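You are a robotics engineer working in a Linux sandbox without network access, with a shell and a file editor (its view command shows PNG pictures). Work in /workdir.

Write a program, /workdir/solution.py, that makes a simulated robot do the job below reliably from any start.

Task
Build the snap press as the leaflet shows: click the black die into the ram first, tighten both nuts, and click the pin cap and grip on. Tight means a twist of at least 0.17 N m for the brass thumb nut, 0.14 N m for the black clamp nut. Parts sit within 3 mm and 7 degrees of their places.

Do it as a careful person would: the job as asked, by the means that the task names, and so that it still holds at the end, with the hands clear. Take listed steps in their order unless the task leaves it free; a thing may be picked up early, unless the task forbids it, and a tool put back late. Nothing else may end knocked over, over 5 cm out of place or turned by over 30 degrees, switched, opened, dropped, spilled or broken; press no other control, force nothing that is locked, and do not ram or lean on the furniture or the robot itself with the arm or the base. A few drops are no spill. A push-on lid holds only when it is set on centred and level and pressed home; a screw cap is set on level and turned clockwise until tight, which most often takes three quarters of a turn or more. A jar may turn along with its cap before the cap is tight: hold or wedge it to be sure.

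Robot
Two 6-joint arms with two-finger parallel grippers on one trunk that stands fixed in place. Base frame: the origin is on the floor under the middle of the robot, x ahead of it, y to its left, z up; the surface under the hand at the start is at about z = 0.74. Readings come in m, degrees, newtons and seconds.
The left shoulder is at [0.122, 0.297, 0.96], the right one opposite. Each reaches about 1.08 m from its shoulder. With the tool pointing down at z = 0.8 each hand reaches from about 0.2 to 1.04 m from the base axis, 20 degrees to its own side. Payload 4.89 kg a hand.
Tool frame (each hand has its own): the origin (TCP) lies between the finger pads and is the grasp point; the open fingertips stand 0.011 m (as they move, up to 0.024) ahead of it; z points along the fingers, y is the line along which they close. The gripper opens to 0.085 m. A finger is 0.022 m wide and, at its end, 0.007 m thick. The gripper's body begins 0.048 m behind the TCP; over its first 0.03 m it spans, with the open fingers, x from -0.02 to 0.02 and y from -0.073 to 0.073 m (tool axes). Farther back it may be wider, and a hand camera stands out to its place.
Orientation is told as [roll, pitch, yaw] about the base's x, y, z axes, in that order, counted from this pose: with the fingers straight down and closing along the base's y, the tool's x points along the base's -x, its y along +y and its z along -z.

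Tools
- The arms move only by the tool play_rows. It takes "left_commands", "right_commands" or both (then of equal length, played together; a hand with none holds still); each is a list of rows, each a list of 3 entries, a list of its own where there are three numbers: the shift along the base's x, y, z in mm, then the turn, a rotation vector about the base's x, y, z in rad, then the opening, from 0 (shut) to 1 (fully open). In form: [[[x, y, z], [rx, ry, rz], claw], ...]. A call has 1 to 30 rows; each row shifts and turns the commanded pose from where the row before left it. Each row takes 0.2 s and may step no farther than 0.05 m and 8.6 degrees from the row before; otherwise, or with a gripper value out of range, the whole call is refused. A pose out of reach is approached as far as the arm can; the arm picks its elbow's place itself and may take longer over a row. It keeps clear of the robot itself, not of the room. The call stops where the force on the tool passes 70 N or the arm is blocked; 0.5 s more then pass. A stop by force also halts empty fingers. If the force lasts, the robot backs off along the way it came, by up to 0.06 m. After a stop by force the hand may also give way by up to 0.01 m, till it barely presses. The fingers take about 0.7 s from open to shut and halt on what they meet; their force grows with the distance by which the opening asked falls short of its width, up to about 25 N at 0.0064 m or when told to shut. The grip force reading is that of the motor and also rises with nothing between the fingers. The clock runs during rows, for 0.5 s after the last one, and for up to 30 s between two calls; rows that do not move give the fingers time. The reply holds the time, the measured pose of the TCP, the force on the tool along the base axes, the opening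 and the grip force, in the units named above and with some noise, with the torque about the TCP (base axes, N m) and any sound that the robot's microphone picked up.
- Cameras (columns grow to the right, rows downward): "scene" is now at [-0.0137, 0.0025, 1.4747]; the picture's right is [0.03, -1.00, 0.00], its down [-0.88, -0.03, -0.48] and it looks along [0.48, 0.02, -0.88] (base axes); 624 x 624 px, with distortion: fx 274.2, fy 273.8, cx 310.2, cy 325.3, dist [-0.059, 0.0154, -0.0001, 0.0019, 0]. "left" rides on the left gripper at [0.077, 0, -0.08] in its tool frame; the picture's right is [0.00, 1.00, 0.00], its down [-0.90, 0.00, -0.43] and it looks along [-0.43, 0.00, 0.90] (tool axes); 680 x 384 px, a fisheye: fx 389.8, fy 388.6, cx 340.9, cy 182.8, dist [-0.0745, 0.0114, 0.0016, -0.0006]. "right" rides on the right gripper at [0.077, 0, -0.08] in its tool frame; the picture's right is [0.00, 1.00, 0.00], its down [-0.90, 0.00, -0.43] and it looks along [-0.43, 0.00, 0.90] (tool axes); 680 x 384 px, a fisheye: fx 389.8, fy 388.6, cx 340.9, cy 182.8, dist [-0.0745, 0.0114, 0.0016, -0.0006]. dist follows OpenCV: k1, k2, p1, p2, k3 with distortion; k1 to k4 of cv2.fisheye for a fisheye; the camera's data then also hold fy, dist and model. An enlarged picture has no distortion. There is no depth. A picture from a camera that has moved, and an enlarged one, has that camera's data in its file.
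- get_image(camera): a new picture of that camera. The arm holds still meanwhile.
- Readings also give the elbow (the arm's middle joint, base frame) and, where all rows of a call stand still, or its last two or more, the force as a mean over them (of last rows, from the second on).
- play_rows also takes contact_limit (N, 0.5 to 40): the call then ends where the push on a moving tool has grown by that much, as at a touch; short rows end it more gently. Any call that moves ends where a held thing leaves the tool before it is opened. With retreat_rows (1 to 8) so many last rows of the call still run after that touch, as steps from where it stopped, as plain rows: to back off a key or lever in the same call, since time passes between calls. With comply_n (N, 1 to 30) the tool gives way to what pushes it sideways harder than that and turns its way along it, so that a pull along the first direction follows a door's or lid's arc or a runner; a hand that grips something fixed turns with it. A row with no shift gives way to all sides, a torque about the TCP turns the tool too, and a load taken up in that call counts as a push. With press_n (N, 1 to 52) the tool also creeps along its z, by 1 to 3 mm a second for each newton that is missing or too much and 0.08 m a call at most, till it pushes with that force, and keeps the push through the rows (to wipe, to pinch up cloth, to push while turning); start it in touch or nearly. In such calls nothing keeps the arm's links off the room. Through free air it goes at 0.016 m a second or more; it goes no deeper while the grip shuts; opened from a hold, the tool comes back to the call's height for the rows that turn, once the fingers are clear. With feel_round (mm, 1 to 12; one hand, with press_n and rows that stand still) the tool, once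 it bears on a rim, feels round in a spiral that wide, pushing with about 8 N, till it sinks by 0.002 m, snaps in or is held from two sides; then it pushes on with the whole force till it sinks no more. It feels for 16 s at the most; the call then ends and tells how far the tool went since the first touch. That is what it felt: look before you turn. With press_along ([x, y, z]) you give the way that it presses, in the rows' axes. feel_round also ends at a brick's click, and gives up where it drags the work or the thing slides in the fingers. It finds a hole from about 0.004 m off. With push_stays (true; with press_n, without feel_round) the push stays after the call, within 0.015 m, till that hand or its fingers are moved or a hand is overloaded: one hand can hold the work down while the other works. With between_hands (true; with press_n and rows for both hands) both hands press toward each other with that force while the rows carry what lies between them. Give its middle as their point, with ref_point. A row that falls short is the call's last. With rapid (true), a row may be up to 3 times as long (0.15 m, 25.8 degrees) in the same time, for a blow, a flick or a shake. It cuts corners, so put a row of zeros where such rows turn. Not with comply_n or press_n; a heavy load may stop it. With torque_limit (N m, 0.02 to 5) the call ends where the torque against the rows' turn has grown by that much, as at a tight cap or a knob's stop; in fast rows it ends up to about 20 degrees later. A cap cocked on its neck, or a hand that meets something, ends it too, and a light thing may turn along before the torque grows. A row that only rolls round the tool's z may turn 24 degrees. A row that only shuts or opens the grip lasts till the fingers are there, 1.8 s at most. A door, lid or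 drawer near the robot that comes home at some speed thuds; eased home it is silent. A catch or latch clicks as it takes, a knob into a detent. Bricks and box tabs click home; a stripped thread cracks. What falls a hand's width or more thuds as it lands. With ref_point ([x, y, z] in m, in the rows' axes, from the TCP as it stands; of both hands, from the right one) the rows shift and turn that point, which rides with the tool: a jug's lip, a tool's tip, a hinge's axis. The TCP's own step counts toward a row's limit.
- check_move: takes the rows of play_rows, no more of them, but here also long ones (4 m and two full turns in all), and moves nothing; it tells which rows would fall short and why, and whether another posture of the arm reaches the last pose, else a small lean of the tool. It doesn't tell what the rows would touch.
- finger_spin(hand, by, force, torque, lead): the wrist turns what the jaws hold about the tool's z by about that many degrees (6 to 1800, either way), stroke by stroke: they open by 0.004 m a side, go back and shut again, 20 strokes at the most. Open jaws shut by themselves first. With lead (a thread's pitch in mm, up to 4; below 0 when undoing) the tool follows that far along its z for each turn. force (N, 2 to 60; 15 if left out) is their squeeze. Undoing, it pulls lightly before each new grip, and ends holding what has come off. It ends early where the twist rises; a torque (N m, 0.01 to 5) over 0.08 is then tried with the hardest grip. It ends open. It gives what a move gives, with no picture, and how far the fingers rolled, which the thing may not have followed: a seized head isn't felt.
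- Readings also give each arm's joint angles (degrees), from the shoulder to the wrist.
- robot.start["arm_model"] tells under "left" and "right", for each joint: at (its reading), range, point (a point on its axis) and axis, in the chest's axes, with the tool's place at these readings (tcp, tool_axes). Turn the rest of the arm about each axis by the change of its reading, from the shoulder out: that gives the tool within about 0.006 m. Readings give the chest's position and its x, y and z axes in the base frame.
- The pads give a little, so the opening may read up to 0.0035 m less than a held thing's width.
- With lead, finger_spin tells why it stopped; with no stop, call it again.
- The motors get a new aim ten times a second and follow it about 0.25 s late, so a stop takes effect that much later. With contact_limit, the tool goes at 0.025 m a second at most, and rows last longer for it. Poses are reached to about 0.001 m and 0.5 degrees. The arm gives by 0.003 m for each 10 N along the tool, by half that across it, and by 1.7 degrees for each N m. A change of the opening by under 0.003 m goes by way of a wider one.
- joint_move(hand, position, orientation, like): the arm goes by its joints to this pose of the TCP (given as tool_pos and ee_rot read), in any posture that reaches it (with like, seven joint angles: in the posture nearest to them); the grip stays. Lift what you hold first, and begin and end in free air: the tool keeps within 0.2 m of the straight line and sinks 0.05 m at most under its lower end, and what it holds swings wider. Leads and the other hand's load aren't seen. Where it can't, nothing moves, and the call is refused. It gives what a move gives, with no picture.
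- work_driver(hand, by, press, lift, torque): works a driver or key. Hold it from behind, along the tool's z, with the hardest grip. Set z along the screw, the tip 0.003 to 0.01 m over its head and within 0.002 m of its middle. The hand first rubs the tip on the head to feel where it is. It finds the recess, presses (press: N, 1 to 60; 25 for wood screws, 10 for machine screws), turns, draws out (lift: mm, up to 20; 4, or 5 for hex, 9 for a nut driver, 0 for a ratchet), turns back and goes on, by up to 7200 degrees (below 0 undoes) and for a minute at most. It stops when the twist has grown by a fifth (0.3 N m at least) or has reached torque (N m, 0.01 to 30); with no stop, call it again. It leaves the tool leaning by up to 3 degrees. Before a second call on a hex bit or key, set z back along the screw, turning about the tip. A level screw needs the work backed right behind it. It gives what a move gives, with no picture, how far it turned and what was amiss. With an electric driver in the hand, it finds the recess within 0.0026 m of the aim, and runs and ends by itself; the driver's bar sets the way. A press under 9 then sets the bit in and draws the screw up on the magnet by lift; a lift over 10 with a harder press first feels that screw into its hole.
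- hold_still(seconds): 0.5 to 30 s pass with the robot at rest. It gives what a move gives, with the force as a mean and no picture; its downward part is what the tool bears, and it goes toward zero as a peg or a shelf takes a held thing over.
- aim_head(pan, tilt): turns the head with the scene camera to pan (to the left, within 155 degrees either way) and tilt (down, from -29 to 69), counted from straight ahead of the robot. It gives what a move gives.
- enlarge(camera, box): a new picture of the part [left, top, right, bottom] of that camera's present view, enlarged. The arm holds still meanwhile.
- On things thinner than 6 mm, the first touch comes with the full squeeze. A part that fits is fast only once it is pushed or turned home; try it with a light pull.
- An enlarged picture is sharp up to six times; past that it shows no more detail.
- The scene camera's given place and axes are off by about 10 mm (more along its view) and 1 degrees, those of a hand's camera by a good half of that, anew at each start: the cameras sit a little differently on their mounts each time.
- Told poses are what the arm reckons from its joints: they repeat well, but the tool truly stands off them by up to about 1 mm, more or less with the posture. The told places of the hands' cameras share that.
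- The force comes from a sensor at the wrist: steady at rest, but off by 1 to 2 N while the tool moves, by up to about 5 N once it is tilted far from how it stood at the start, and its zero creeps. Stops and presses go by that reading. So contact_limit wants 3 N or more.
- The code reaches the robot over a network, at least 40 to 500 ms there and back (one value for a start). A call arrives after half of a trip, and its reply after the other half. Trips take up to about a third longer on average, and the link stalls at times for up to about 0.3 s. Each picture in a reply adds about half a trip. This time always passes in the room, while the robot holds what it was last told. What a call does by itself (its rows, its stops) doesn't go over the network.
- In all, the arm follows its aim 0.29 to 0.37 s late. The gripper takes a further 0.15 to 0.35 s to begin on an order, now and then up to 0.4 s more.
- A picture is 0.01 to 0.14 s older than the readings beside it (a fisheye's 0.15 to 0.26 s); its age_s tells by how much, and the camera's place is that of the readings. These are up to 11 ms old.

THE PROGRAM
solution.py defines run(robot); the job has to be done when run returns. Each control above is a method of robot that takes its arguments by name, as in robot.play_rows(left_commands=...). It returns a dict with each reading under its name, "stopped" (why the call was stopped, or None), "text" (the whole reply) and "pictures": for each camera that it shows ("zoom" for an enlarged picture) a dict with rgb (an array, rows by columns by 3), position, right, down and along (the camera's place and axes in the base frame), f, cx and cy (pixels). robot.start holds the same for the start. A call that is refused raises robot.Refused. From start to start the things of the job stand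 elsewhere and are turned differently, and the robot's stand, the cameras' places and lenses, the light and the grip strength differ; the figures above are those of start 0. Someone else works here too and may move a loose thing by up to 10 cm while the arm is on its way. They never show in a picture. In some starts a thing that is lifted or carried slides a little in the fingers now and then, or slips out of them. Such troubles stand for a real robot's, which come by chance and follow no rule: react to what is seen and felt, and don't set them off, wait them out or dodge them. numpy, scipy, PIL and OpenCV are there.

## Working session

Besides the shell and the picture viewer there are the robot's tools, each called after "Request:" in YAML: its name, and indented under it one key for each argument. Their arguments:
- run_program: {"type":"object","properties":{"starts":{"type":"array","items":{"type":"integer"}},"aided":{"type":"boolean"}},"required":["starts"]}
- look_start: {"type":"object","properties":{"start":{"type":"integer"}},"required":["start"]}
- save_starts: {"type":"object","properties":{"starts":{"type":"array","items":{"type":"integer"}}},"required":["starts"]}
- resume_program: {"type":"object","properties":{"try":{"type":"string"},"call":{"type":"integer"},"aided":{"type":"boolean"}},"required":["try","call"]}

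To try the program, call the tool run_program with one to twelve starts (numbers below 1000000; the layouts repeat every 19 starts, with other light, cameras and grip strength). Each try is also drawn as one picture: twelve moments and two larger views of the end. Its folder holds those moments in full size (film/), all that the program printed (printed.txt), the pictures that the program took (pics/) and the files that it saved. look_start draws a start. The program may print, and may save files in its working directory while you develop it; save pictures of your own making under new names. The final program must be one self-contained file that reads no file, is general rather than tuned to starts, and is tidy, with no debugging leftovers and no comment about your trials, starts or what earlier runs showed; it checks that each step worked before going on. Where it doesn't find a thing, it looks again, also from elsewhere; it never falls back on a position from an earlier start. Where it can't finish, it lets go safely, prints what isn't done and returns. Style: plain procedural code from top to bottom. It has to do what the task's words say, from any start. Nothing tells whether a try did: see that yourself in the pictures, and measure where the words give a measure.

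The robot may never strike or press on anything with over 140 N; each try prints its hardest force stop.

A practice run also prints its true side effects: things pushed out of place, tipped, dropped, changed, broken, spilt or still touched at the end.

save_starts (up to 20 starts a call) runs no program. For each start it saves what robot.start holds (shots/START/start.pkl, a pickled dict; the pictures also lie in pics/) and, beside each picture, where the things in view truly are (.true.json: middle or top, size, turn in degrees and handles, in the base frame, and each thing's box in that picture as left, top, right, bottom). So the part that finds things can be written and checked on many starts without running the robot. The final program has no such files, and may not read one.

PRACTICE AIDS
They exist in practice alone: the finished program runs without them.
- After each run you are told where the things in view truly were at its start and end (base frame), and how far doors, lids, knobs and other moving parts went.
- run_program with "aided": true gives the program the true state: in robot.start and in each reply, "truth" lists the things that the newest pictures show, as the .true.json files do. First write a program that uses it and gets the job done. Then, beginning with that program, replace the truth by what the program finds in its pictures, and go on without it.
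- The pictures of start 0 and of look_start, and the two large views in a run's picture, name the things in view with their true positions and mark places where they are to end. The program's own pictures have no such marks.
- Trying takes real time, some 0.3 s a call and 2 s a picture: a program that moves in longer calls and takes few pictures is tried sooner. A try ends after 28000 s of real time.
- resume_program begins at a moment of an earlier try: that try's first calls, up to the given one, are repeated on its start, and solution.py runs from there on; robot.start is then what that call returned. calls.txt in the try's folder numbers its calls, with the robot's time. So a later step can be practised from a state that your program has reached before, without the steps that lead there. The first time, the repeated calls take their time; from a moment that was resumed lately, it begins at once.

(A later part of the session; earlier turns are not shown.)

```bash
cd /workdir && cat src/00_head* src/10_math* src/20_mesh* src/25_parts*
```

```text
"""Builds the snap press from its leaflet with two arms.

Every part is found by fitting the edges of its model to camera pictures, gripped where the hand has room, measured
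again in the fingers, put in place by feel, and looked at before the next step begins. Lengths are in mm.
"""
import re

import cv2
import numpy as np
from scipy.optimize import least_squares, linear_sum_assignment
from scipy.spatial import ConvexHull, cKDTree
from scipy.spatial.transform import Rotation

X, Y, Z = np.eye(3)
DOWN = np.diag([-1.0, 1.0, -1.0])
HANDS = ("left", "right")
SIDE = {"left": 1, "right": -1}
OTHER = {"left": "right", "right": "left"}
TABLE = 740.0
HOVER = 70.0
EDGE = 0.45
MAT = np.array([87.0, 107.0, 86.0])
S = {}


# ---------------------------------------------------------------- poses (4 x 4, in mm)

def unit(v):
    v = np.asarray(v, float)
    return v / (np.linalg.norm(v, axis=-1, keepdims=True) + 1e-12)


def turn(axis, degrees):
    return Rotation.from_rotvec(unit(axis) * np.radians(degrees)).as_matrix()


def pose(place=(0, 0, 0), axes=None):
    T = np.eye(4)
    T[:3, 3] = place
    if axes is not None:
        T[:3, :3] = axes
    return T


def inv(T):
    return pose(-T[:3, :3].T @ T[:3, 3], T[:3, :3].T)


def apply(T, points):
    return np.asarray(points, float) @ T[:3, :3].T + T[:3, 3]


def shifted(T, by):
    return pose(T[:3, 3] + by, T[:3, :3])


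def turned(T, R, about):
    return pose(about + R @ (T[:3, 3] - about), R @ T[:3, :3])


def nudged(T, step):
    """T shifted by step[:3] and turned about its own origin by the rotation vector step[3:]."""
    return pose(T[:3, 3] + step[:3], Rotation.from_rotvec(step[3:6]).as_matrix() @ T[:3, :3])


def rotvec(R):
    return Rotation.from_matrix(R).as_rotvec()


def angle(a, b):
    return np.degrees(np.arccos(np.clip(unit(a) @ unit(b), -1, 1)))


def swing(a, b):
    """The least rotation that takes direction a to direction b."""
    axis = np.cross(unit(a), unit(b))
    if np.linalg.norm(axis) < 1e-6:
        axis = np.cross(a, X if abs(unit(a)[0]) < 0.9 else Y)
    return turn(axis, angle(a, b))


def level(degrees):
    return np.array([np.cos(np.radians(degrees)), np.sin(np.radians(degrees)), 0.0])


def heading(v):
    return np.degrees(np.arctan2(v[1], v[0]))


def wrap(degrees):
    return (degrees + 180) % 360 - 180


# ---------------------------------------------------------------- shapes

def loft(loops, T=np.eye(4), closed=True):
    """A surface through a row of loops: its triangles, and points along its edges with the normals on both sides."""
    loops = apply(T, np.array(loops, float))
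    onward = np.roll(loops, -1, 1)
    a, b, c, d = loops[:-1], onward[:-1], onward[1:], loops[1:]
    normal = unit(np.cross(c - a, d - b))
    rings = (loops[1:-1], onward[1:-1], normal[:-1], normal[1:])
    seams = (a, d, np.roll(normal, 1, 1), normal)
    start, end, n1, n2 = [np.vstack([r.reshape(-1, 3), s.reshape(-1, 3)]) for r, s in zip(rings, seams)]
    length = np.linalg.norm(end - start, axis=1)
    bend = (n1 * n2).sum(1)
    count = np.where((length > 0.05) & (bend < 0.9999), (length / 1.6 + 0.83).astype(int).clip(1), 0)
    edge = np.repeat(np.arange(len(count)), count)
    share = np.concatenate([(np.arange(n) + 0.5) / n for n in count if n])[:, None]
    tri = np.vstack([np.stack(t, 2).reshape(-1, 3, 3) for t in ((a, b, c), (a, c, d))])
    area = np.linalg.norm(np.cross(tri[:, 1] - tri[:, 0], tri[:, 2] - tri[:, 0]), axis=1)
    return dict(tri=tri[(area > 1e-6) & closed], point=start[edge] * (1 - share) + end[edge] * share,
                tangent=unit(end - start)[edge], n1=n1[edge], n2=n2[edge], sharp=(bend < 0.9)[edge])


def ring(radius, z, n=28):
    a = np.arange(n) * 2 * np.pi / n
    return np.stack([radius * np.cos(a), radius * np.sin(a), np.full(n, z)], 1)


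def square(half_x, half_y, z):
    return [[half_x, -half_y, z], [half_x, half_y, z], [-half_x, half_y, z], [-half_x, -half_y, z]]


def lathe(profile, T=np.eye(4), n=28):
    return loft([ring(r, z, n) for r, z in profile], T)


def prism(outline, z0, z1, T=np.eye(4)):
    outline = np.array(outline, float)
    middle = np.tile(outline.mean(0), (len(outline), 1))
    return loft([np.c_[o, np.full(len(o), z)] for o, z in ((middle, z0), (outline, z0), (outline, z1), (middle, z1))], T)


def box(x0, x1, y0, y1, z0, z1):
    return prism([[x1, y0], [x1, y1], [x0, y1], [x0, y0]], z0, z1)


def soft_box(x0, x1, y0, y1, z0, z1, r):
    """A box whose upright and upper edges are rounded."""
    steps = np.radians([0, 22.5, 45, 67.5, 90])
    centres = np.repeat([[x1 - r, y1 - r], [x0 + r, y1 - r], [x0 + r, y0 + r], [x1 - r, y0 + r]], 5, 0)
    around = (steps + np.radians([[0], [90], [180], [270]])).ravel()
    out = np.stack([np.cos(around), np.sin(around)], 1)
    levels = [(r, z0)] + [(r * np.cos(a) + 0.01, z1 - r + r * np.sin(a)) for a in steps]
    bottom, top = (np.tile([(x0 + x1) / 2, (y0 + y1) / 2, z], (20, 1)) for z in (z0, z1))
    return loft([bottom] + [np.c_[centres + out * size, np.full(20, z)] for size, z in levels] + [top])


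def mouth(radius, place, facing):
    """The rim of a hole in a flat face: an edge to look for, with no body."""
    T = pose(np.array(place) + 0.02 * np.array(facing), swing(Z, facing))
    rim = loft([ring(radius + 0.01, 0), ring(radius, 0), ring(radius, -0.01)], T, closed=False)
    rim["n2"] = rim["n1"]
    return rim


def join(*pieces):
    return {key: np.concatenate([p[key] for p in pieces]) for key in ("tri", "point", "tangent", "n1", "n2", "sharp")}


def only(shape, chosen):
    """The shape with no other edge points than the chosen ones."""
    return {key: value if key == "tri" else value[chosen] for key, value in shape.items()}


def surface(shape, spacing):
    """Points all over a shape, about so far apart."""
    points = [shape["point"]]
    for a, b, c in shape["tri"]:
        n = int(max(np.linalg.norm(b - a), np.linalg.norm(c - a), np.linalg.norm(c - b)) / spacing) + 1
        u, v = np.tril_indices(n + 1)
        points.append(a + np.outer(u - v, b - a) / n + np.outer(v, c - a) / n)
    points = np.vstack(points)
    return points[np.unique(np.floor(points / spacing), axis=0, return_index=True)[1]]


def patch(x0, x1, z0, z1, y=0.0):
    """Points of the plane halfway between the two pads over which they can bear."""
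    x, z = np.meshgrid(np.linspace(x0, x1, int((x1 - x0) / 2) + 1), np.linspace(z0, z1, int(z1 - z0) + 1))
    return np.stack([x.ravel(), np.full(x.size, y), z.ravel()], 1)


def rests(hull, centre, spins):
    """The directions, in a part's own axes, that can point down while it lies still on a flat table."""
    if spins:
        radius = np.hypot(hull[:, 0], hull[:, 1])
        hull, centre = np.c_[np.r_[radius, -radius], np.tile(hull[:, 2], 2)].round(1), centre[::2]
    faces, found = ConvexHull(hull).equations, []
    normal, gap = faces[:, :-1], -faces[:, :-1] @ centre - faces[:, -1]
    for i in np.argsort(gap):
        down = np.array([abs(normal[i, 0]), 0, normal[i, 1]]) if spins else normal[i]
        if gap[i] <= gap[normal @ normal[i] > np.cos(np.radians(8))].min() and all(angle(down, d) > 12 for d in found):
            leaning = unit(normal[i] + 0.07 * unit(np.random.default_rng(0).normal(size=(60, len(centre)))))
            if ((hull - centre) @ leaning.T).max(0).min() > gap[i]:
                found.append(down)
    return found


def part(shape, colour, grams, centre, holds, spins=False):
    """holds: (width, patch, the patch's axes) for each place where the part can be gripped; spins: it is round about its z."""
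    cloud, centre, hull = surface(shape, 3.0), np.array(centre, float), shape["tri"].reshape(-1, 3)
    hull = hull[ConvexHull(hull).vertices]
    return dict(shape=shape, colour=colour, grams=grams, centre=centre, holds=holds, spins=spins, cloud=cloud, rests=rests(hull, centre, spins),
                skin=np.vstack([hull, cloud[::3]]),
                low=cloud.min(0), high=cloud.max(0), size=np.linalg.norm(cloud - centre, axis=1).max())


def turned_part(profile, colour, grams, centre, holds, *marks):
    """A round part, held across its axis as holds say (width, from, to) or, if it is short and stiff, from end to end."""
    holds, length = [(width, patch(0, 0, z0, z1), np.eye(3)) for width, z0, z1 in holds], max(z for _, z in profile)
    holds += [(length, patch(-2, 2, -2, 2, length / 2), turn(X, 90))] * (length <= 60 and colour != "steel")
    return part(join(lathe(profile), *marks), colour, grams, [0, 0, centre], holds, spins=True)


def ruling(xs, ys):
    """The white lines on the board, without their crossings."""
    steps = np.array([-15, -5, 5, 15])
    rows = [[x, y + d, 0] for x in xs for y in np.arange(-375, 376, 50) for d in steps]
    columns = [[x + d, y, 0] for y in ys for x in np.arange(-130, 71, 50) for d in steps]
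    n = len(rows) + len(columns)
    return dict(tri=np.zeros((0, 3, 3)), point=np.array(rows + columns, float), tangent=np.array([Y] * len(rows) + [X] * len(columns)),
                n1=np.tile(Z, (n, 1)), n2=np.tile(Z, (n, 1)), sharp=np.ones(n, bool), line=True)


def cradle(x, y, gap, bed, top):
    return join(box(x - gap - 4.2, x + gap + 4.2, y - 5, y + 5, 0, bed), box(x + gap, x + gap + 4.2, y - 5, y + 5, bed, top),
                box(x - gap - 4.2, x - gap, y - 5, y + 5, bed, top))


# The press's own axes: from the middle of the frame's foot, x towards the column, y to the left, z up.
UPRIGHT = pose(axes=turn(X, 90))
CHEEK = [[38 + 13 * np.cos(a), 81 + 13 * np.sin(a)] for a in np.linspace(0, np.pi, 13)] + [[25, 35], [51, 35]]
RAM = [(0, 0), (12.1, 0), (13, 0.9), (13, 10), (8, 10), (8, 70.6), (7, 72)]
FRAME = join(soft_box(-85, 85, -60, 60, 0, 15, 3), soft_box(30, 70, -20, 20, 15, 75, 3),
             lathe([(17, 15), (18, 15), (16, 30), (6.4, 30), (5.4, 29), (5.4, 16), (0, 16)], pose([-50, 0, 0])),
             lathe([(2.95, 14), (2.95, 26), (2, 28), (0, 28)], pose([-7, 42, 0]), 16),
             lathe([(2.95, 14), (2.95, 30), (2, 32), (0, 32)], pose([-7, -42, 0]), 16),
             loft([square(*s) for s in ((11, 11, 74), (11, 11, 75), (11, 11, 105), (9, 9, 109), (0, 0, 109))], pose([50, 0, 0])),
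             lathe([(4, 108), (4, 120), (3, 121), (0, 121)], pose([50, 0, 0]), 16))
BAR = prism([[-11, -3.8], [-6.8, -8], [124, -8], [124, 8], [-6.8, 8], [-11, 3.8]], -6, 6, UPRIGHT)
BAR = only(BAR, (abs(BAR["point"][:, 0] - 60) > 56) | (BAR["point"][:, 0] % 4.8 < 1.6))  # The ends tell which way round the lever lies.
BOARD = box(-170, 110, -430, 430, -9, 0)
FITTINGS = join(box(-125, -95, 134, 230, 0, 14), mouth(4.6, [-110, 214.6, 14], Z), mouth(5.8, [-110, 149.4, 14], Z),
                cradle(-30, -185, 4.6, 14, 19), cradle(-30, -222, 10.6, 8, 19),
                cradle(70, -135, 6.7, 14, 21), cradle(70, -215, 6.7, 14, 21))
GRID = ruling([-155.1, -105.1, -55.1, -5.1, 45.0, 95.5], [-401.3, -350.6, -300.1, -250.1, -200.9, -150.5, -100.2, -49.9, -0.7,
                                                        49.5, 99.7, 150.1, 198.9, 249.4, 299.8, 350.4, 399.7])
PARTS = {
    "frame": part(FRAME, "blue", 3000, [0, 0, 15], []),
    "black die": turned_part([(0, 0), (2.8, 0), (3.7, 1), (3.7, 9), (7.5, 9), (7.5, 23.5), (6, 25), (0, 25)],
                             "black", 25, 15.5, [(15, 9, 23.5)]),
    "ram": turned_part(RAM + [(5, 72), (4, 71), (4, 62), (0, 62)], "steel", 135, 29, [(26, 1, 10), (16, 10, 70)]),
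    "ram with die": turned_part(RAM + [(7.5, 72), (7.5, 86.5), (6, 88), (0, 88)], "steel", 160, 37, [(26, 1, 10), (16, 10, 70)]),
    "brass die": turned_part([(0, 0), (4.1, 0), (5.1, 1), (5.1, 12), (11, 12), (11, 23), (10, 24), (0, 24)],
                             "brass", 45, 15.9, [(22, 12, 23)], mouth(7.5, [0, 0, 24], Z), mouth(5.5, [0, 0, 24], Z)),
    "edge guide": part(join(box(-19, 19, -55, 55, 0, 4.7), box(-23.6, -19, -22, 22, 0, 28),
                            *[mouth(3.6, [0, y, z], up) for y in (-42, 42) for z, up in ((4.7, Z), (0, -Z))]),
                       "steel", 190, [-4.8, 0, 5], [(44, patch(-23.3, -19.3, 6, 28), np.eye(3))]),
    "thumb nut": turned_part([(3.35, 0), (7.5, 0), (7.5, 6), (11.85, 6), (11.85, 16), (10.85, 17), (3.35, 17), (3.35, 0)],
                             "brass", 45, 10.1, [(24, 6, 16)]),
    "head": part(join(lathe([(8.4, 0), (17, 0), (17, 35), (9.4, 35), (8.4, 34), (8.4, 0)]), soft_box(9, 83, -13.6, 13.6, 0, 35, 2),
                      loft([square(*s) for s in ((11.5, 11.5, 0), (20, 20, 0), (20, 20, 35), (11.5, 11.5, 35), (11.5, 11.5, 0))],
                           pose([100, 0, 0])),
                      prism(CHEEK, 6.6, 13.6, UPRIGHT), prism(CHEEK, -13.6, -6.6, UPRIGHT),
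                      *[mouth(5.3, [38, side * y, 81], side * way) for side in (-1, 1) for y, way in ((13.6, Y), (6.6, -Y))]),
                 "blue", 450, [51, 0, 23], [(27.2, patch(26, 50, 50, 90), np.eye(3))]),
    "clamp nut": turned_part([(4.4, 0), (12, 0), (12, 5), (15.8, 5), (15.8, 16), (14.8, 17), (4.4, 17), (4.4, 0)],
                             "black", 20, 9.5, [(32, 5, 16)]),
    "spring": turned_part([(9.5, 0.6), (11.7, 0.6), (11.7, 26.8), (9.5, 26.8), (9.5, 0.6)], "steel", 15, 13.7, [(23.4, 1, 26)]),
    "lever": part(join(BAR, lathe([(5, 123), (5, 153), (4, 155), (0, 155)], pose(axes=swing(Z, X)), 20),
                       mouth(5.2, [0, 6, 0], Y), mouth(5.2, [0, -6, 0], -Y)),
                  "steel", 220, [65, 0, 0], [(12, patch(30, 122, -8, 8), np.eye(3)), (16, patch(30, 122, -6, 6), turn(X, 90))]),
    "pin": turned_part([(0, 0), (2.3, 0), (4, 3), (4, 38), (10, 38), (10, 53), (9, 54), (0, 54)],
                       "steel", 55, 38.6, [(20, 38, 53), (8, 3, 38)]),
    "cap": turned_part([(0, 11), (4.2, 11), (4.2, 1), (5.2, 0), (10, 0), (10, 15), (8, 17), (0, 17)], "brass", 6, 8.8, [(20, 0, 15)]),
    "grip": turned_part([(0, 30), (5.2, 30), (5.2, 1), (6.2, 0), (12, 0), (12, 58), (10, 60), (0, 60)], "red", 30, 31, [(24, 0, 58)]),
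}
CRADLED = {"lever": pose([70, -110, 22], turn(Z, -90)), "pin": pose([-30, -176, 18], swing(Z, -Y))}
CLAMPED = pose([-49.3, 0, 73.3], turn(Y, -1))  # The head hangs a little on its column.
HINGED = pose([38, 0, 81], turn(Z, 180) @ turn(Y, 1.4))
EITHER_WAY_UP = {"spring": pose([0, 0, 27.4], turn(X, 180)), "lever": pose(axes=turn(X, 180))}
# For each part: what it sits on and, in that thing's axes, its pose there, the way in, how many mm before its seat it
# enters, and the middle and half the size of the region to look at.
CHEEKS = [38, 0, 72], 26
SEATS = {
    "black die": ("ram", pose([0, 0, 63]), -Z, 9, ([0, 0, 42], 36)),
    "brass die": ("frame", pose([-50, 0, 18]), -Z, 12, ([-50, 0, 25], 22)),
    "edge guide": ("frame", pose([-7, 0, 15]), -Z, 17, ([-25, 0, 15], 62)),
    "thumb nut": ("frame", pose([-7, -42, 21]), -Z, 11, ([-7, -42, 20], 24)),
    "head": ("frame", pose([-50, 0, 75]), -Z, 46, ([50, 0, 85], 40)),
    "clamp nut": ("frame", pose([50, 0, 110]), -Z, 11, ([50, 0, 115], 14)),
    "spring": ("head", pose([0, 0, 34.5]), -Z, 1, ([6, 0, 35], 26)),
    "ram with die": ("head", pose([0, 0, 72.7], turn(X, 180)), -Z, 78, ([12, 0, 40], 34)),
    "lever": ("head", pose([38, 0, 85], turn(Z, 180)), X, 24, CHEEKS),
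    "pin": ("head", pose([38, 24.2, 81], swing(Z, -Y)), Y, 38, CHEEKS),
    "cap": ("head", pose([38, 14.2, 81], swing(Z, Y)), -Y, 11, CHEEKS),
    "grip": ("lever", pose([125, 0, 0], swing(Z, X)), -X, 30, ([125, 0, 0], 32)),
}
LEAFLET = prism([[0, 0], [193, 0], [97, 265]], -210, 210, UPRIGHT)
STAND = box(100, 148, -450, 450, TABLE, 815)
```

```bash
cd /workdir && cat src/30_vision* 
```

```text
# ---------------------------------------------------------------- cameras and edges

def project(view, points):
    q = (np.asarray(points, float) - view["T"][:3, 3]) @ view["T"][:3, :3]
    depth = np.maximum(q[..., 2], 1e-3)
    x, y = q[..., 0] / depth, q[..., 1] / depth
    k = view["dist"]
    if view["model"] == "fisheye":
        r = np.hypot(x, y) + 1e-12
        t = np.arctan(r)
        s = t * (1 + k[0] * t ** 2 + k[1] * t ** 4 + k[2] * t ** 6 + k[3] * t ** 8) / r
        x, y = x * s, y * s
    elif view["model"] == "radial":
        r2 = np.minimum(x * x + y * y, 4)
        s = 1 + k[0] * r2 + k[1] * r2 ** 2 + k[4] * r2 ** 3
        x, y = x * s + 2 * k[2] * x * y + k[3] * (r2 + 2 * x * x), y * s + k[2] * (r2 + 2 * y * y) + 2 * k[3] * x * y
    uv = np.stack([view["f"] * x + view["cx"], view["fy"] * y + view["cy"]], -1)
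    return np.where(q[..., 2:] > 1, uv, -1e4).clip(-1e4, 1e4)


def spot_at(view, uv, height):
    """The point at that height that shows at the pixel uv of an enlarged picture."""
    ray = view["T"][:3, :3] @ [(uv[0] - view["cx"]) / view["f"], (uv[1] - view["cy"]) / view["fy"], 1]
    return view["T"][:3, 3] + ray * (height - view["T"][2, 3]) / min(ray[2], -0.05)


def pixels_per_mm(view, point):
    ray = unit(point - view["T"][:3, 3])
    side = unit(np.cross(ray, view["T"][:3, 1]))
    return np.sqrt(abs(np.linalg.det(project(view, point + np.array([side, np.cross(ray, side)])) - project(view, point))))


def inside(view, uv, margin=0):
    h, w = view["rgb"].shape[:2]
    return (uv[..., 0] >= margin) & (uv[..., 0] <= w - 1 - margin) & (uv[..., 1] >= margin) & (uv[..., 1] <= h - 1 - margin)


def sample(image, uv):
    uv = uv.astype(np.float32)
    return cv2.remap(image, uv[..., 0], uv[..., 1], cv2.INTER_LINEAR, borderMode=cv2.BORDER_REPLICATE)


def hidden(points, eye, tri):
    """Which of the points lie behind any of the triangles, seen from the eye."""
    a, b, c = tri[:, 0] - eye, tri[:, 1] - eye, tri[:, 2] - eye
    normal = np.cross(b - a, c - a)
    reach = (normal * a).sum(1)
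    front = reach < 0
    a, b, c, normal, reach = a[front], b[front], c[front], normal[front], reach[front]
    far = np.linalg.norm(points - eye, axis=1)
    ray = (points - eye) / far[:, None]
    hit = (ray @ np.cross(a, b).T < 0) & (ray @ np.cross(b, c).T < 0) & (ray @ np.cross(c, a).T < 0)
    return (hit & ((ray @ normal.T) * (far[:, None] - 0.7) < reach)).any(1)


def outline(shape, T, view, screens=None, most=260, rough=False):
    """Indices of the shape's edge points that show in the view; screens are triangles of things in the way."""
    eye = apply(inv(T), view["T"][:3, 3])
    ray = unit(eye - shape["point"])
    f1, f2 = (ray * shape["n1"]).sum(1), (ray * shape["n2"]).sum(1)
    index = np.flatnonzero(((f1 > 0) != (f2 > 0)) | (shape["sharp"] & (f1 > 0.02)))
    index = index[np.abs((ray[index] * shape["tangent"][index]).sum(1)) < 0.97]
    index = index[inside(view, project(view, apply(T, shape["point"][index])), 4)]
    if len(index) > most:
        index = index[np.linspace(0, len(index) - 1, most).astype(int)]
    if not rough:
        index = index[~hidden(shape["point"][index], eye, shape["tri"])]
    if screens is not None and len(screens):
        index = index[~hidden(apply(T, shape["point"][index]), view["T"][:3, 3], screens)]
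    return index


def across(shape, T, view, index):
    """Where edge points fall in the view, the direction across the edge there, and the pixels to a mm."""
    points = apply(T, shape["point"][index])
    uv = project(view, points)
    along = project(view, points + 0.1 * shape["tangent"][index] @ T[:3, :3].T) - uv
    return uv, unit(along)[:, ::-1] * [-1, 1], np.percentile(np.linalg.norm(along, axis=1), 75) * 10


def silhouette(view, shape, T):
    mask = np.zeros(view["rgb"].shape[:2], np.uint8)
    for triangle in project(view, apply(T, shape["tri"])):
        if triangle.min() > -9e3:
            cv2.fillConvexPoly(mask, np.rint(triangle * 8).astype(np.int32), 1, shift=3)
    return mask


def softened(view, halvings):
    """The view's picture, evened in contrast, blurred and halved so many times."""
    levels = view["soft"]
    if not levels:
        levels.append(cv2.GaussianBlur(np.sqrt(view["rgb"].astype(np.float32) + 8), (0, 0), 0.9))
    while len(levels) <= halvings:
        levels.append(cv2.pyrDown(levels[-1]))
    return levels[halvings]


def edginess(view, uv, normal, offsets, blur, line=False):
    """How strong an edge (or a bright line) of the right direction is, at the offsets across each point."""
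    halvings = int(np.clip(np.log2(max(blur, 1) * 1.33), 0, 3))
    at = (uv[:, None] + offsets[None, :, None] * normal[:, None]) / 2 ** halvings
    tangent = normal[:, ::-1] * [-1, 1]
    read = lambda i, j: sample(softened(view, halvings), at + (i * normal + j * tangent)[:, None])
    if line:
        left, middle, right = ((read(i, -1.5) + read(i, 0) + read(i, 1.5)).sum(2) for i in (-2.2, 0, 2.2))
        return 0.3 * np.maximum(2 * middle - left - right - 0.6 * abs(left - right), 0)
    a, b, c, d = (read(i, j) for i in (0.8, -0.8) for j in (0.8, -0.8))
    return 0.8 * np.maximum(np.linalg.norm(a + b - c - d, axis=2) - np.linalg.norm(a - b + c - d, axis=2), 0)


def match(view, uv, normal, reach, scale, line):
    """For each point the best edge within about reach mm across it: its offset in pixels and a weight."""
    reach = max(reach * scale, 1.1)
    step = 0.6 if line else max(0.5, reach / 10)
    offsets = np.arange(-int(1.5 * reach / step + 2), int(1.5 * reach / step + 2) + 1) * step
    e = edginess(view, uv, normal, offsets, scale / 2.5 if line else reach / 6, line)
    mid = e[:, 1:-1]
    worth = ((mid > e[:, :-2]) & (mid >= e[:, 2:])) * mid ** 2 / (mid ** 2 + EDGE ** 2)
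    best = (worth * np.sqrt(np.sqrt(mid)) * np.exp(-0.8 * (offsets[1:-1] / reach) ** 2)).argmax(1)
    rows = np.arange(len(uv))
    low, top, high = e[rows, best], e[rows, best + 1], e[rows, best + 2]
    fine = np.clip(0.5 * (low - high) / np.minimum(low - 2 * top + high, -1e-6), -0.5, 0.5)
    return offsets[best + 1] + fine * step, worth[rows, best]


def adjust(staged, spread, reaches, x=None, most=260):
    """The numbers x, likely within their spreads, that lay the edges of staged(x) on those in the pictures.

    staged(x) is a list of (view, shape, pose, screens). The edges are sought within each reach in turn.
    """
    spread = np.array(spread, float)
    x = np.zeros(len(spread)) if x is None else x
    for reach in reaches:
        probes = [staged(x + 1e-3 * e) for e in np.diag(spread)]
        slopes, gaps, weights = [np.zeros((0, len(x)))], [[]], [[]]
        for k, (view, shape, T, screens) in enumerate(staged(x)):
            index = outline(shape, T, view, screens, most)
            if len(index) > 3:
                uv, normal, scale = across(shape, T, view, index)
                gap, weight = match(view, uv, normal, reach, scale, "line" in shape)
                moved = np.array([project(p[k][0], apply(p[k][2], shape["point"][index])) for p in probes])
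                slopes.append(((moved - uv) * normal).sum(2).T * 1e3 / scale)
                gaps.append(gap / scale)
                weights.append(weight)
        J, gap, weight = np.vstack(slopes), np.concatenate(gaps), np.concatenate(weights) / max(0.5, reach / 2) ** 2
        step = np.zeros(len(x))
        for width in (1, 0.7, 0.5, 0.4, 0.4):
            w = weight / (1 + ((gap - J @ step) / (width * reach)) ** 2) ** 2
            step = np.linalg.solve(J.T @ (J * w[:, None]) + np.eye(len(x)), J.T @ (w * gap) - x / spread)
        x = x + step * spread
    return x


def support(view, shape, T, screens=None, within=0.3):
    """For each edge point in sight, from 0 to 1, how surely the picture shows an edge there."""
    index = outline(shape, T, view, screens, 400)
    if len(index) < 4:
        return np.zeros(1)
    uv, normal, scale = across(shape, T, view, index)
    gap, weight = match(view, uv, normal, 2 * within, scale, "line" in shape)
    return weight * np.exp(-0.5 * (gap / max(within * scale, 0.7)) ** 2)


def plan_view(views, low, high, scale):
    """One picture, straight down from the camera that took the views, of a rectangle in the press's axes."""
    P, eye = S["press"], apply(inv(S["press"]), views[0]["T"][:3, 3])
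    y, x = np.meshgrid(np.arange(high[1], low[1], -1 / scale), np.arange(high[0], low[0], -1 / scale))
    ground = apply(P, np.stack([x, y, 0 * x], -1))
    rgb, best = np.zeros(x.shape + (3,), np.uint8), np.full(x.shape, -1.0)
    for view in views:
        uv = project(view, ground)
        worth = np.where(inside(view, uv, 1), np.minimum(uv, np.array(view["rgb"].shape[1::-1]) - uv).min(2) * view["f"] ** 2, -2)
        rgb[worth > best] = sample(view["rgb"], uv)[worth > best]
        best = np.maximum(best, worth)
    return dict(camera=views[0]["camera"], rgb=rgb, soft=[], model=None, dist=None, T=P @ pose(eye, np.array([-Y, -X, -Z]).T),
                f=scale * eye[2], fy=scale * eye[2], cx=scale * (high[1] - eye[1]), cy=scale * (high[0] - eye[0]))


def cropped(view, uv, half, zoom):
    """The square of the view within half pixels of uv, scaled by zoom."""
    size, corner = int(2 * half * zoom) + 1, np.asarray(uv) - half
    rgb = cv2.getRectSubPix(view["rgb"], (2 * int(half) + 9,) * 2, (float(uv[0]), float(uv[1])))
    rgb = cv2.GaussianBlur(rgb, (0, 0), 0.4 / zoom) if zoom < 0.8 else rgb
    start = (int(half) + 4 - half) * zoom
    rgb = cv2.warpAffine(rgb, np.array([[zoom, 0, -start], [0, zoom, -start]]), (size, size))
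    return dict(view, rgb=rgb, soft=[], f=view["f"] * zoom, fy=view["fy"] * zoom,
                cx=(view["cx"] - corner[0]) * zoom, cy=(view["cy"] - corner[1]) * zoom)


def hue(view, colour):
    """From 0 to 1 for each pixel, how much it has the colour of that name; the green of the board sets the white."""
    rgb = cv2.GaussianBlur(view["rgb"].astype(np.float32), (0, 0), 0.8) * (MAT / S["mat"][view["camera"]]).astype(np.float32)
    r, g, b = np.moveaxis(np.log(rgb + 6), 2, 0)
    red, blue, light = r - g, b - g, g - np.log(MAT[1] + 6)
    ramp = lambda v, low, high: ((v - low) / (high - low)).clip(0, 1)
    neutral = ramp(blue, -0.19, -0.11) * ramp(blue, 0.16, 0.09) * ramp(red, -0.16, -0.09) * ramp(red, 0.2, 0.12)
    if colour == "ground":
        return ramp(blue, -0.55, -0.45) * ramp(blue, -0.08, -0.15) * ramp(abs(red), 0.4, 0.32) * ramp(light, -1.1, -0.8)
    if colour == "steel":
        return neutral * ramp(light, -1.1, -0.8)
    if colour == "black":
        return np.maximum(neutral * ramp(light, -0.2, -0.45), ramp(light, -0.9, -1.2) * ramp(abs(blue), 0.5, 0.35) * ramp(blue, 0.25, 0.1) * ramp(red, 0.5, 0.3))
    if colour == "blue":
        return ramp(blue, 0.05, 0.16) * ramp(red, -0.05, -0.2)
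    if colour == "red":
        return ramp(red, 0.5, 0.8)
    return ramp(blue, -0.47, -0.65) * ramp(red, 0.8, 0.6)


def scan(view, shape, colour, points, poses, middle, size, window):
    """For each pose, how well the shape fits at best when it is slid in the picture by up to window mm, and that slide."""
    scale = pixels_per_mm(view, middle)
    zoom = min(26 / size / scale, 1.5)
    small = cropped(view, project(view, middle), (1.6 * size + window) * scale + 4, zoom)
    picture = np.sqrt(small["rgb"].astype(np.float32) + 8)
    du, dv = (cv2.Sobel(picture, -1, *d) / 4 for d in ((1, 0), (0, 1)))
    e = np.array([np.linalg.norm(du * np.cos(a) + dv * np.sin(a), axis=2) for a in np.arange(8) * np.pi / 8])
    e = np.maximum(e - np.roll(e, 4, 0), 0) ** 2
    maps = [cv2.GaussianBlur(cv2.dilate(m / (m + 0.5), np.ones((3, 3))), (0, 0), 0.7) for m in e] + [hue(small, colour)]
    maps, side = np.array(maps, np.float32).ravel(), len(picture)
    steps = np.arange(-int(window * scale * zoom / 2), int(window * scale * zoom / 2) + 1) * 2
    slides = np.stack(np.meshgrid(steps, steps), -1).reshape(-1, 2)
    found = []
    for T in poses:
        index = outline(shape, T, small, most=90, rough=True)
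        if len(index) > 5:
            uv, normal, _ = across(shape, T, small, index)
            way = np.rint(np.arctan2(normal[:, 1], normal[:, 0]) * 8 / np.pi).astype(int) % 8
            body = np.unique(np.rint(project(small, apply(T, points)) / 5).astype(int) @ [5, 5 * side]) + 8 * side ** 2
            edge, body = (maps.take(at[:, None] + slides @ [1, side], mode="clip") for at in (np.rint(uv).astype(int) @ [1, side] + way * side ** 2, body))
            score = edge.mean(0) + (0.15 if colour == "steel" else 0.5) * (body - 0.5).sum(0) / np.sqrt(50 * len(body))
            found.append((score.max(), T, slides[score.argmax()] / zoom))
    return sorted(found, key=lambda f: -f[0])
```

```bash
cd /workdir && cat src/40_arm* 
```

```text
# ---------------------------------------------------------------- the arms and the room they need

def arm_sizes(model, chest):
    point, axis = np.array(model["point"]) * 1000, np.array(model["axis"])
    span = lambda i, j: np.linalg.norm(np.cross(point[j] - point[i], axis[1]))
    return dict(base=point[0] + chest, aside=abs((point[5] - point[0]) @ axis[1]), upper=span(1, 3), fore=span(3, 4),
                wrist=np.linalg.norm(point[6] - point[5] - axis[6] * ((point[6] - point[5]) @ axis[6])),
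                tool=abs((np.array(model["tcp"]) * 1000 - point[5]) @ axis[6]))


def posture(hand, T):
    """For tool poses (..., 4, 4): how many degrees the joints have to spare, the last joint's angle, and balls along the arm."""
    arm, mirror = S["arm"][hand], np.array([1, -SIDE[hand], 1])
    x, z = T[..., :3, 0] * mirror, T[..., :3, 2] * mirror
    w = (T[..., :3, 3] - arm["base"]) * mirror - arm["tool"] * z
    far = np.hypot(w[..., 0], w[..., 1])
    pan = np.arctan2(w[..., 1], w[..., 0]) - np.arcsin(np.minimum(arm["aside"] / far, 1))
    out = np.stack([np.cos(pan), np.sin(pan), 0 * pan], -1)
    n = np.cross(Z, out)
    a = unit(np.cross(n, z))
    w1 = w + arm["wrist"] * a - arm["aside"] * n
    reach = np.linalg.norm(w1, axis=-1)
    elbow = np.arccos(np.clip((reach ** 2 - arm["upper"] ** 2 - arm["fore"] ** 2) / (2 * arm["upper"] * arm["fore"]), -1, 1))
    lift = np.arctan2((w1 * out).sum(-1), w1[..., 2]) - np.arctan2(arm["fore"] * np.sin(elbow), arm["upper"] + arm["fore"] * np.cos(elbow))
    last = np.degrees(np.arctan2((np.cross(a, x) * z).sum(-1), (a * x).sum(-1)))
    nod, twist = wrap(np.degrees(np.arctan2((z * out).sum(-1), z[..., 2]) - lift - elbow) - 45), np.degrees(np.arcsin((z * n).sum(-1)))
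    spare = np.min([np.degrees(elbow) - 16, 158 - np.degrees(elbow), nod + 135, 70 - twist, twist + 56, 172 - abs(last),
                    (far - arm["aside"] - 25) / 2, np.degrees(lift) + 50], axis=0)
    bend = arm["upper"] * (np.sin(lift)[..., None] * out + np.cos(lift)[..., None] * Z)
    balls = np.stack([w + 55 * z, w, w + 50 * a, w + 100 * a, w1 + 65 * n, w1, 0.85 * w1 + 0.15 * bend, 0.7 * w1 + 0.3 * bend], -2)
    balls = balls * mirror + arm["base"]
    trunk, shoulder = (np.linalg.norm(balls[..., :2] - at, axis=-1).min(-1) for at in (0, S["arm"][OTHER[hand]]["base"][:2]))
    return np.min([spare, (trunk - 135) / 2, (shoulder - 305) / 2], axis=0), last, balls


def tip(opening):
    """How far the fingertips stand ahead of the TCP."""
    return np.sqrt(57.15 ** 2 - (opening / 2 - 5.1) ** 2) - 32.6


def gripper(opening):
    """Boxes (low, high corners) round the half of the gripper with y > 0; the first one is the pad."""
    g, t = opening / 2, tip(opening)
    return np.array([[[-11, g, t - 37.5], [11, g + 7, t]], [[-9.5, g, t - 34], [9.5, g + 14, t - 6]],
                     [[-14, g, t - 42], [14, g + 17, t - 33]], [[-17, g, t - 56], [17, min(g + 39, 77), t - 41]],
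                     [[-20, min(g, 12), -50], [20, min(g + 48, 77), t - 55]], [[-20, 0, -96], [20, min(g + 58, 75), -48]],
                     [[-38, 0, -150], [38, 38, -100]], [[-57, 0, -122], [-28, 18, -80]], [[38, 0, -130], [64, 10, -108]],
                     [[60, 0, -118], [101, 22, -81]]])


def finger_mesh(hand, T):
    """Triangles round the fingers with the tool at T, to tell what they hide."""
    boxes = gripper(max(opening_of(hand), S["width"][hand]) + 0.4)[:6]
    sides = [box(low[0], high[0], *sorted(side * np.array([low[1], high[1]])), low[2], high[2]) for low, high in boxes for side in (1, -1)]
    return apply(T, join(*sides)["tri"])


def corners(low, high):
    return np.stack([np.where([i & 1, i & 2, i & 4], high, low) for i in range(8)], -2).reshape(-1, 3)


def box_gap(points, low, high):
    """The least distance from any of the points to any of the boxes."""
    if not len(points):
        return 99.0
    gap = np.maximum(np.maximum(low[:, None] - points, points - high[:, None]), 0)
    return np.sqrt(np.einsum("bpi,bpi->bp", gap, gap).min())


def floor(points, rim=1):
    """The height of the board, or of the table beside it, under the points."""
    local = apply(inv(S["press"]), points)
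    return S["press"][2, 3] - 9.0 * ((abs(local[..., 0] + 30) > 140 + rim) | (abs(local[..., 1]) > 430 + rim))


def headroom(T, opening, count):
    """How far the gripper's first count boxes, or all but its pads, are above the board or table, for tool poses (..., 4, 4)."""
    boxes = gripper(opening)[:count] if count else gripper(opening)[1:]
    points = corners(boxes[:, 0], boxes[:, 1])
    points = np.vstack([points, points * [1, -1, 1]]) @ np.swapaxes(T[..., :3, :3], -1, -2) + T[..., None, :3, 3]
    return (points[..., 2] - floor(points)).min(-1)


def arm_cloud(hand, T, opening):
    """Points on the gripper and the wrist with the tool at T, and on what the hand holds."""
    half = np.vstack([np.stack(np.meshgrid(*[np.linspace(a, b, int((b - a) / 12) + 2) for a, b in zip(low, high)]), -1).reshape(-1, 3)
                      for low, high in gripper(opening)])
    balls = posture(hand, T)[2][:, None] + 55 * unit(np.random.default_rng(0).normal(size=(80, 3)))
    load = [apply(T @ H, PARTS[name]["cloud"]) for name, H in filter(None, [S["held"][hand]])]
    return np.vstack([apply(T, half), apply(T, half * [1, -1, 1]), balls.reshape(-1, 3)] + load)


def obstacles(*but, hand=None):
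    """Points on everything that stands on the table, but for the named parts, and on a hand (by default the one that has to stay)."""
    clouds = [apply(S["press"], S["fixed"]), S["stand"]] + [apply(T, S["paper"]) for T in S["leaflets"]]
    clouds += [arm_cloud(h, tool(h), opening_of(h)) for h in filter(None, [hand or S["busy"]])]
    return np.vstack(clouds + [apply(T, PARTS[name]["cloud"]) for name, T in S["at"].items() if name not in but])


def clearance(hand, T, opening, cloud, load=None):
    """The least gap between the cloud and the gripper, the wrist and a load given as (part's name, its pose in the tool)."""
    local = apply(inv(T), cloud)
    local = local[(np.abs(local - [20, 0, -55]) < [115, 110, 130]).all(1)]
    local[:, 1] = np.abs(local[:, 1])
    boxes = gripper(opening)
    gap = box_gap(local, boxes[:, 0], boxes[:, 1])
    balls = posture(hand, T)[2]
    tall = cloud[cloud[:, 2] > balls[:, 2].min() - 95][::3]
    gap = min(gap, box_gap(tall, balls, balls) - 62 if len(tall) else 99, balls[:, 2].min() - S["press"][2, 3] - 62)
    if load:
        shape, P = PARTS[load[0]], T @ load[1]
        lowest = apply(P, corners(shape["low"], shape["high"]))[:, 2].min() - S["press"][2, 3]
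        gap = min(gap, lowest, box_gap(apply(inv(P), cloud), shape["low"][None], shape["high"][None]))
    return gap


# ---------------------------------------------------------------- moving

def order(name, **arguments):
    reply = getattr(S["robot"], name)(**arguments)
    if "left_tool_pos" in reply:
        S["reading"] = reply
    for sound in re.findall("snap|pop", str(reply.get("heard"))):
        S["clicked"] = sound == "snap"
    return reply


def tool(hand):
    roll_pitch_yaw = Rotation.from_euler("xyz", S["reading"][hand + "_ee_rot"], degrees=True)
    return pose(np.array(S["reading"][hand + "_tool_pos"]) * 1000, roll_pitch_yaw.as_matrix() @ DOWN)


def opening_of(hand):
    return S["reading"][hand + "_opening"] * 1000


def force_on(hand):
    return np.array(S["reading"].get(hand + "_mean force", S["reading"][hand + "_ft_force"]), float)


def rows_along(hand, path, stride=np.inf, twist=np.inf):
    rows, last = [], S["aim"][hand]
    for T in path:
        shift, spin = T[:3, 3].round(1) - last[:3, 3].round(1), rotvec(T[:3, :3] @ last[:3, :3].T)
        n = int(max(np.linalg.norm(shift) / stride, np.degrees(np.linalg.norm(spin)) / twist)) + 1
        steps = np.diff(np.outer(np.arange(n + 1) / n, shift).round(1), axis=0).round(1)
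        rows += [[step.tolist(), (spin / n).tolist(), S["claw"][hand] / 85] for step in steps]
        last = T
    return rows


def play(hand, path, stride=45, twist=8.4, rest=1, **options):
    """Moves the tool through the poses and stays there for rest rows; returns the last reply."""
    rows = rows_along(hand, path + path[-1:] * rest, stride, twist)
    for i in range(0, len(rows), 30):
        reply = order("play_rows", **{hand + "_commands": rows[i:i + 30]}, **options)
        if reply["stopped"]:
            break
    S["aim"][hand] = tool(hand) if reply["stopped"] or "press_n" in options else path[-1]
    return reply


def set_claw(hand, opening):
    S["claw"][hand] = float(np.clip(opening, 0, 85))
    return play(hand, [S["aim"][hand]], rest=0)


def shift_by(hand, by, stride=15, **options):
    return play(hand, [shifted(S["aim"][hand], by)], stride, **options)


def move_both(by):
    """Shifts both tools at once, each by its own step, and lets them come to rest."""
    goals = {hand: shifted(S["aim"][hand], by[hand]) for hand in HANDS}
    reply = order("play_rows", **{hand + "_commands": rows_along(hand, [goals[hand]] * 3) for hand in HANDS})
    S["aim"] = {hand: tool(hand) for hand in HANDS} if reply["stopped"] else goals


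def settle(hand, goal, way):
    """Brings the held part to where the tool pose goal puts it, coming to it along the way that it is to go on."""
    name, H = S["held"][hand]
    for _ in range(3):
        play(hand, [shifted(goal, -3 * way), shifted(goal, -1.5 * way), goal], stride=10, twist=3, rest=2)
        S["aim"][hand] = tool(hand)
        if np.linalg.norm(np.cross(box_of(name, tool(hand) @ H) - box_of(name, goal @ H), way), axis=1).max() < 0.5:
            break


def between(hand, A, B, long_way, bowed):
    """Poses from A to B, with the tool's lean and its turn about the vertical changing evenly."""
    lean = [rotvec(swing(-Z, T[:3, 2])) for T in (A, B)]
    yaw = [heading(-Rotation.from_rotvec(-v).apply(T[:3, 0])) for v, T in zip(lean, (A, B))]
    sweep = wrap(yaw[1] - yaw[0])
    sweep -= 360 * np.sign(sweep) * long_way
    base = S["arm"][hand]["base"]
    a, b = A[:3, 3] - base, B[:3, 3] - base
    n = int(max(np.linalg.norm(b - a) / 30, abs(sweep) / 16, np.degrees(np.linalg.norm(lean[1] - lean[0])) / 8)) + 1
    path = []
    for s in np.arange(1, n + 1) / n:
        place = a + s * (b - a)
        if bowed:
            far = (1 - s) * np.hypot(*a[:2]) + s * np.hypot(*b[:2])
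            place = far * level(heading(a) + s * wrap(heading(b) - heading(a))) + place[2] * Z
        path.append(pose(base + place, Rotation.from_rotvec(lean[0] + s * (lean[1] - lean[0])).as_matrix() @ turn(Z, yaw[0] + s * sweep) @ DOWN))
    return path


def reachable(hand, path):
    """Asks the robot whether the arm gets along the path without meeting the robot itself."""
    kept = [path[i] for i in np.unique(np.linspace(len(path) - 1, 0, min(len(path), 24)).astype(int))]
    try:
        return "fall short" not in order("check_move", **{hand + "_commands": rows_along(hand, kept)})["text"]
    except S["robot"].Refused:
        return False


def column(T, a, b):
    """T at heights from a, which is left out, to b."""
    return [shifted(T, (h - T[2, 3]) * Z) for h in np.linspace(a, b, int(abs(b - a) / 30 + 0.999) + 1)[1:]]


def routes(hand, goal, cloud):
    """Clear ways from here to the goal, the plainest first: straight up or down, across, and straight down or up."""
    start, load = S["aim"][hand], S["held"][hand]
    opening, (low, top) = max(S["claw"][hand], opening_of(hand)), sorted([start[2, 3], goal[2, 3]])
    for height in [top, *np.arange(top + 22, S["press"][2, 3] + 420, 22), *np.arange(top - 40, low, -40)]:
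        A, B = shifted(start, (height - start[2, 3]) * Z), shifted(goal, (height - goal[2, 3]) * Z)
        first, last = column(start, start[2, 3], height), column(goal, height, goal[2, 3])
        free = [A] + first * bool(height < start[2, 3]) + last * bool(height < goal[2, 3])
        margin = 14 if first or last else min(14, clearance(hand, A, opening, cloud, load) - 1, clearance(hand, B, opening, cloud, load) - 1)
        for long_way, bowed in ((0, 0), (1, 0), (0, 1), (1, 1)):
            over = between(hand, A, B, long_way, bowed)
            spare, roll, _ = posture(hand, np.array([start] + first + over + last))
            if spare[1:].min() < min(-2, spare[0] - 1) or np.abs(np.diff(roll)).max() > 90:
                continue
            if all(clearance(hand, T, opening, cloud, load) >= max(margin, 3) for T in free + over) \
                    and all(clearance(hand, T, opening, cloud) > 0.5 for T in first + last):
                yield first + [A] * bool(first) + over + [B] * bool(last) + last
                break


def travel(hand, goal):
    """Takes the hand to the goal, clear of everything; False if there is no way."""
    load = S["held"][hand]
    cloud = obstacles(hand=OTHER[hand])
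    for _, path in zip(range(3), routes(hand, goal, cloud)):
        if reachable(hand, path):
            for leg in (path, [goal]):
                stopped = play(hand, leg, stride=32 if load else 45, rest=2)["stopped"]
                S["aim"][hand], miss = tool(hand), np.linalg.norm(tool(hand)[:3, 3] - goal[:3, 3])
                if stopped or miss > 20:
                    break
                if miss < 5:
                    return True
            raise RuntimeError(f"the {hand} hand stopped on its way: {stopped or 'it fell short'}")
    return False


def edge_away(hand):
    """Moves a hand that is hemmed in a little way, to where it has most room; False if it cannot."""
    start, cloud, opening = S["aim"][hand], obstacles(hand=OTHER[hand]), max(S["claw"][hand], opening_of(hand))
    room = lambda T: min(clearance(hand, T, opening, cloud, S["held"][hand]), 10 * posture(hand, T)[0] + 20)
    best = room(start), None
    for way in [Z, -start[:3, 2]] + [unit(level(yaw) + up * Z) for yaw in range(0, 360, 45) for up in (0, 0.7)]:
        gaps = [room(shifted(start, by * way)) for by in (0, 10, 25, 45, 70)]
        if min(gaps) > min(gaps[0], 6) - 1 and gaps[-1] > best[0]:
            best = gaps[-1], way
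    return best[1] is not None and not shift_by(hand, 70 * best[1], 20)["stopped"]


def get_to(hand, goal):
    """As travel, if need be after edging away or by a detour; a goal with no way to it is barred to the planner."""
    inward = unit((S["arm"][hand]["base"] - goal[:3, 3]) * [1, 1, 0])
    detours = shifted(goal, 110 * inward + 60 * Z), pose([440, SIDE[hand] * 300, S["press"][2, 3] + 340], DOWN)
    if travel(hand, goal) or (edge_away(hand) and travel(hand, goal)) or any(travel(hand, T) and travel(hand, goal) for T in detours):
        return True
    S["barred"].append((hand, goal))
    return False


def can_finish(hand, goal):
    """Whether the arm gets the last bit of the way, straight to the goal; if not, the goal is barred."""
    if reachable(hand, between(hand, S["aim"][hand], goal, False, False)):
        return True
    S["barred"].append((hand, goal))
    return False


def go(hand, goal):
    if not get_to(hand, goal):
        raise RuntimeError(f"the {hand} hand finds no clear way")


def park(hand):
    """Takes a hand out of the way of the other one and of the scene camera."""
    goal = pose([480, SIDE[hand] * 690, S["press"][2, 3] + 340], DOWN)
    if hand != S["busy"] and np.linalg.norm(tool(hand)[:3, 3] - goal[:3, 3]) > 20:
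        go(hand, goal)


# ---------------------------------------------------------------- taking pictures

def told_pose(picture):
    u, _, v = np.linalg.svd(np.array([picture["right"], picture["down"], picture["along"]], float).T)
    return pose(np.array(picture["position"], float) * 1000, u @ v)


def view_of(camera, picture):
    """A picture with its camera's corrected pose and, for a hand's camera, the pose of the tool."""
    told = told_pose(picture)
    view = dict(camera=camera, rgb=picture["rgb"], told=told, T=told @ S["fix"][camera], soft=[], model=picture.get("model"),
                dist=picture.get("dist"), f=picture["f"], fy=picture.get("fy", picture["f"]), cx=picture["cx"] - 0.5, cy=picture["cy"] - 0.5)
    if camera in HANDS:
        off = inv(tool(camera) @ S["mount"][camera]) @ told
        S["mount"][camera] = S["mount"][camera] @ nudged(np.eye(4), 0.15 * np.r_[off[:3, 3], rotvec(off[:3, :3])])
        view["tool"] = told @ inv(S["mount"][camera])
    return view


def whole_view(camera):
    S["lens"][camera] = view_of(camera, order("get_image", camera=camera)["pictures"][camera])
    return dict(S["lens"][camera], soft=[])


def lens_at(camera, T=None):
    """The camera's whole view, without a new picture, as it is now or with the tool at T."""
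    told = S["lens"][camera]["told"] if camera == "scene" else (tool(camera) if T is None else T) @ S["mount"][camera]
    return dict(S["lens"][camera], T=told @ S["fix"][camera])


def close_view(camera, points, margin=8):
    """An enlarged picture that takes in the points."""
    lens = lens_at(camera)
    h, w = lens["rgb"].shape[:2]
    uv = project(lens, points).clip(0, [w, h])
    half = np.clip(np.ptp(uv, axis=0).max() / 2 + margin, w / 12, h / 2)
    u, v = ((uv.min(0) + uv.max(0)) / 2).clip(half, [w - half, h - half])
    reply = order("enlarge", camera=camera, box=[int(u - half), int(v - half), int(u - half) + int(2 * half), int(v - half) + int(2 * half)])
    return view_of(camera, reply["pictures"]["zoom"])


def viewpoint(hand, target, distance, yaw, slant):
    """The tool pose from which its camera looks at the target, heading yaw, slant degrees off the vertical."""
    mount = S["mount"][hand]
    R = turn(Z, yaw) @ turn(Y, angle(mount[:3, 2], Z) - slant) @ DOWN
    return pose(target - R @ (mount[:3, 3] + distance * mount[:3, 2]), R)


def begin(robot):
    start = robot.start
    S.clear()
    S.update(robot=robot, reading=start, at={}, leaflets=[], mat={}, held=dict.fromkeys(HANDS), width=dict.fromkeys(HANDS, 0),
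             press=pose([500, 0, TABLE + 9]), grasps={}, idle={}, taken={}, barred=[], busy=None, clicked=False,
             fix={camera: np.eye(4) for camera in HANDS + ("scene",)})
    S["aim"] = {hand: tool(hand) for hand in HANDS}
    S["claw"] = {hand: min(opening_of(hand), 85) for hand in HANDS}
    S["arm"] = {hand: arm_sizes(start["arm_model"][hand], np.array(start["chest position"]) * 1000) for hand in HANDS}
    S["mount"] = {hand: inv(tool(hand)) @ told_pose(start["pictures"][hand]) for hand in HANDS}
    S["lens"] = {camera: view_of(camera, picture) for camera, picture in start["pictures"].items()}
    rim = BOARD["point"][BOARD["point"][:, 2] > -0.1][::2]
    S["paper"], S["stand"] = surface(LEAFLET, 14), surface(STAND, 20)
    S["fixed"] = np.vstack([surface(FRAME, 3.5), surface(FITTINGS, 3.0), rim])
```

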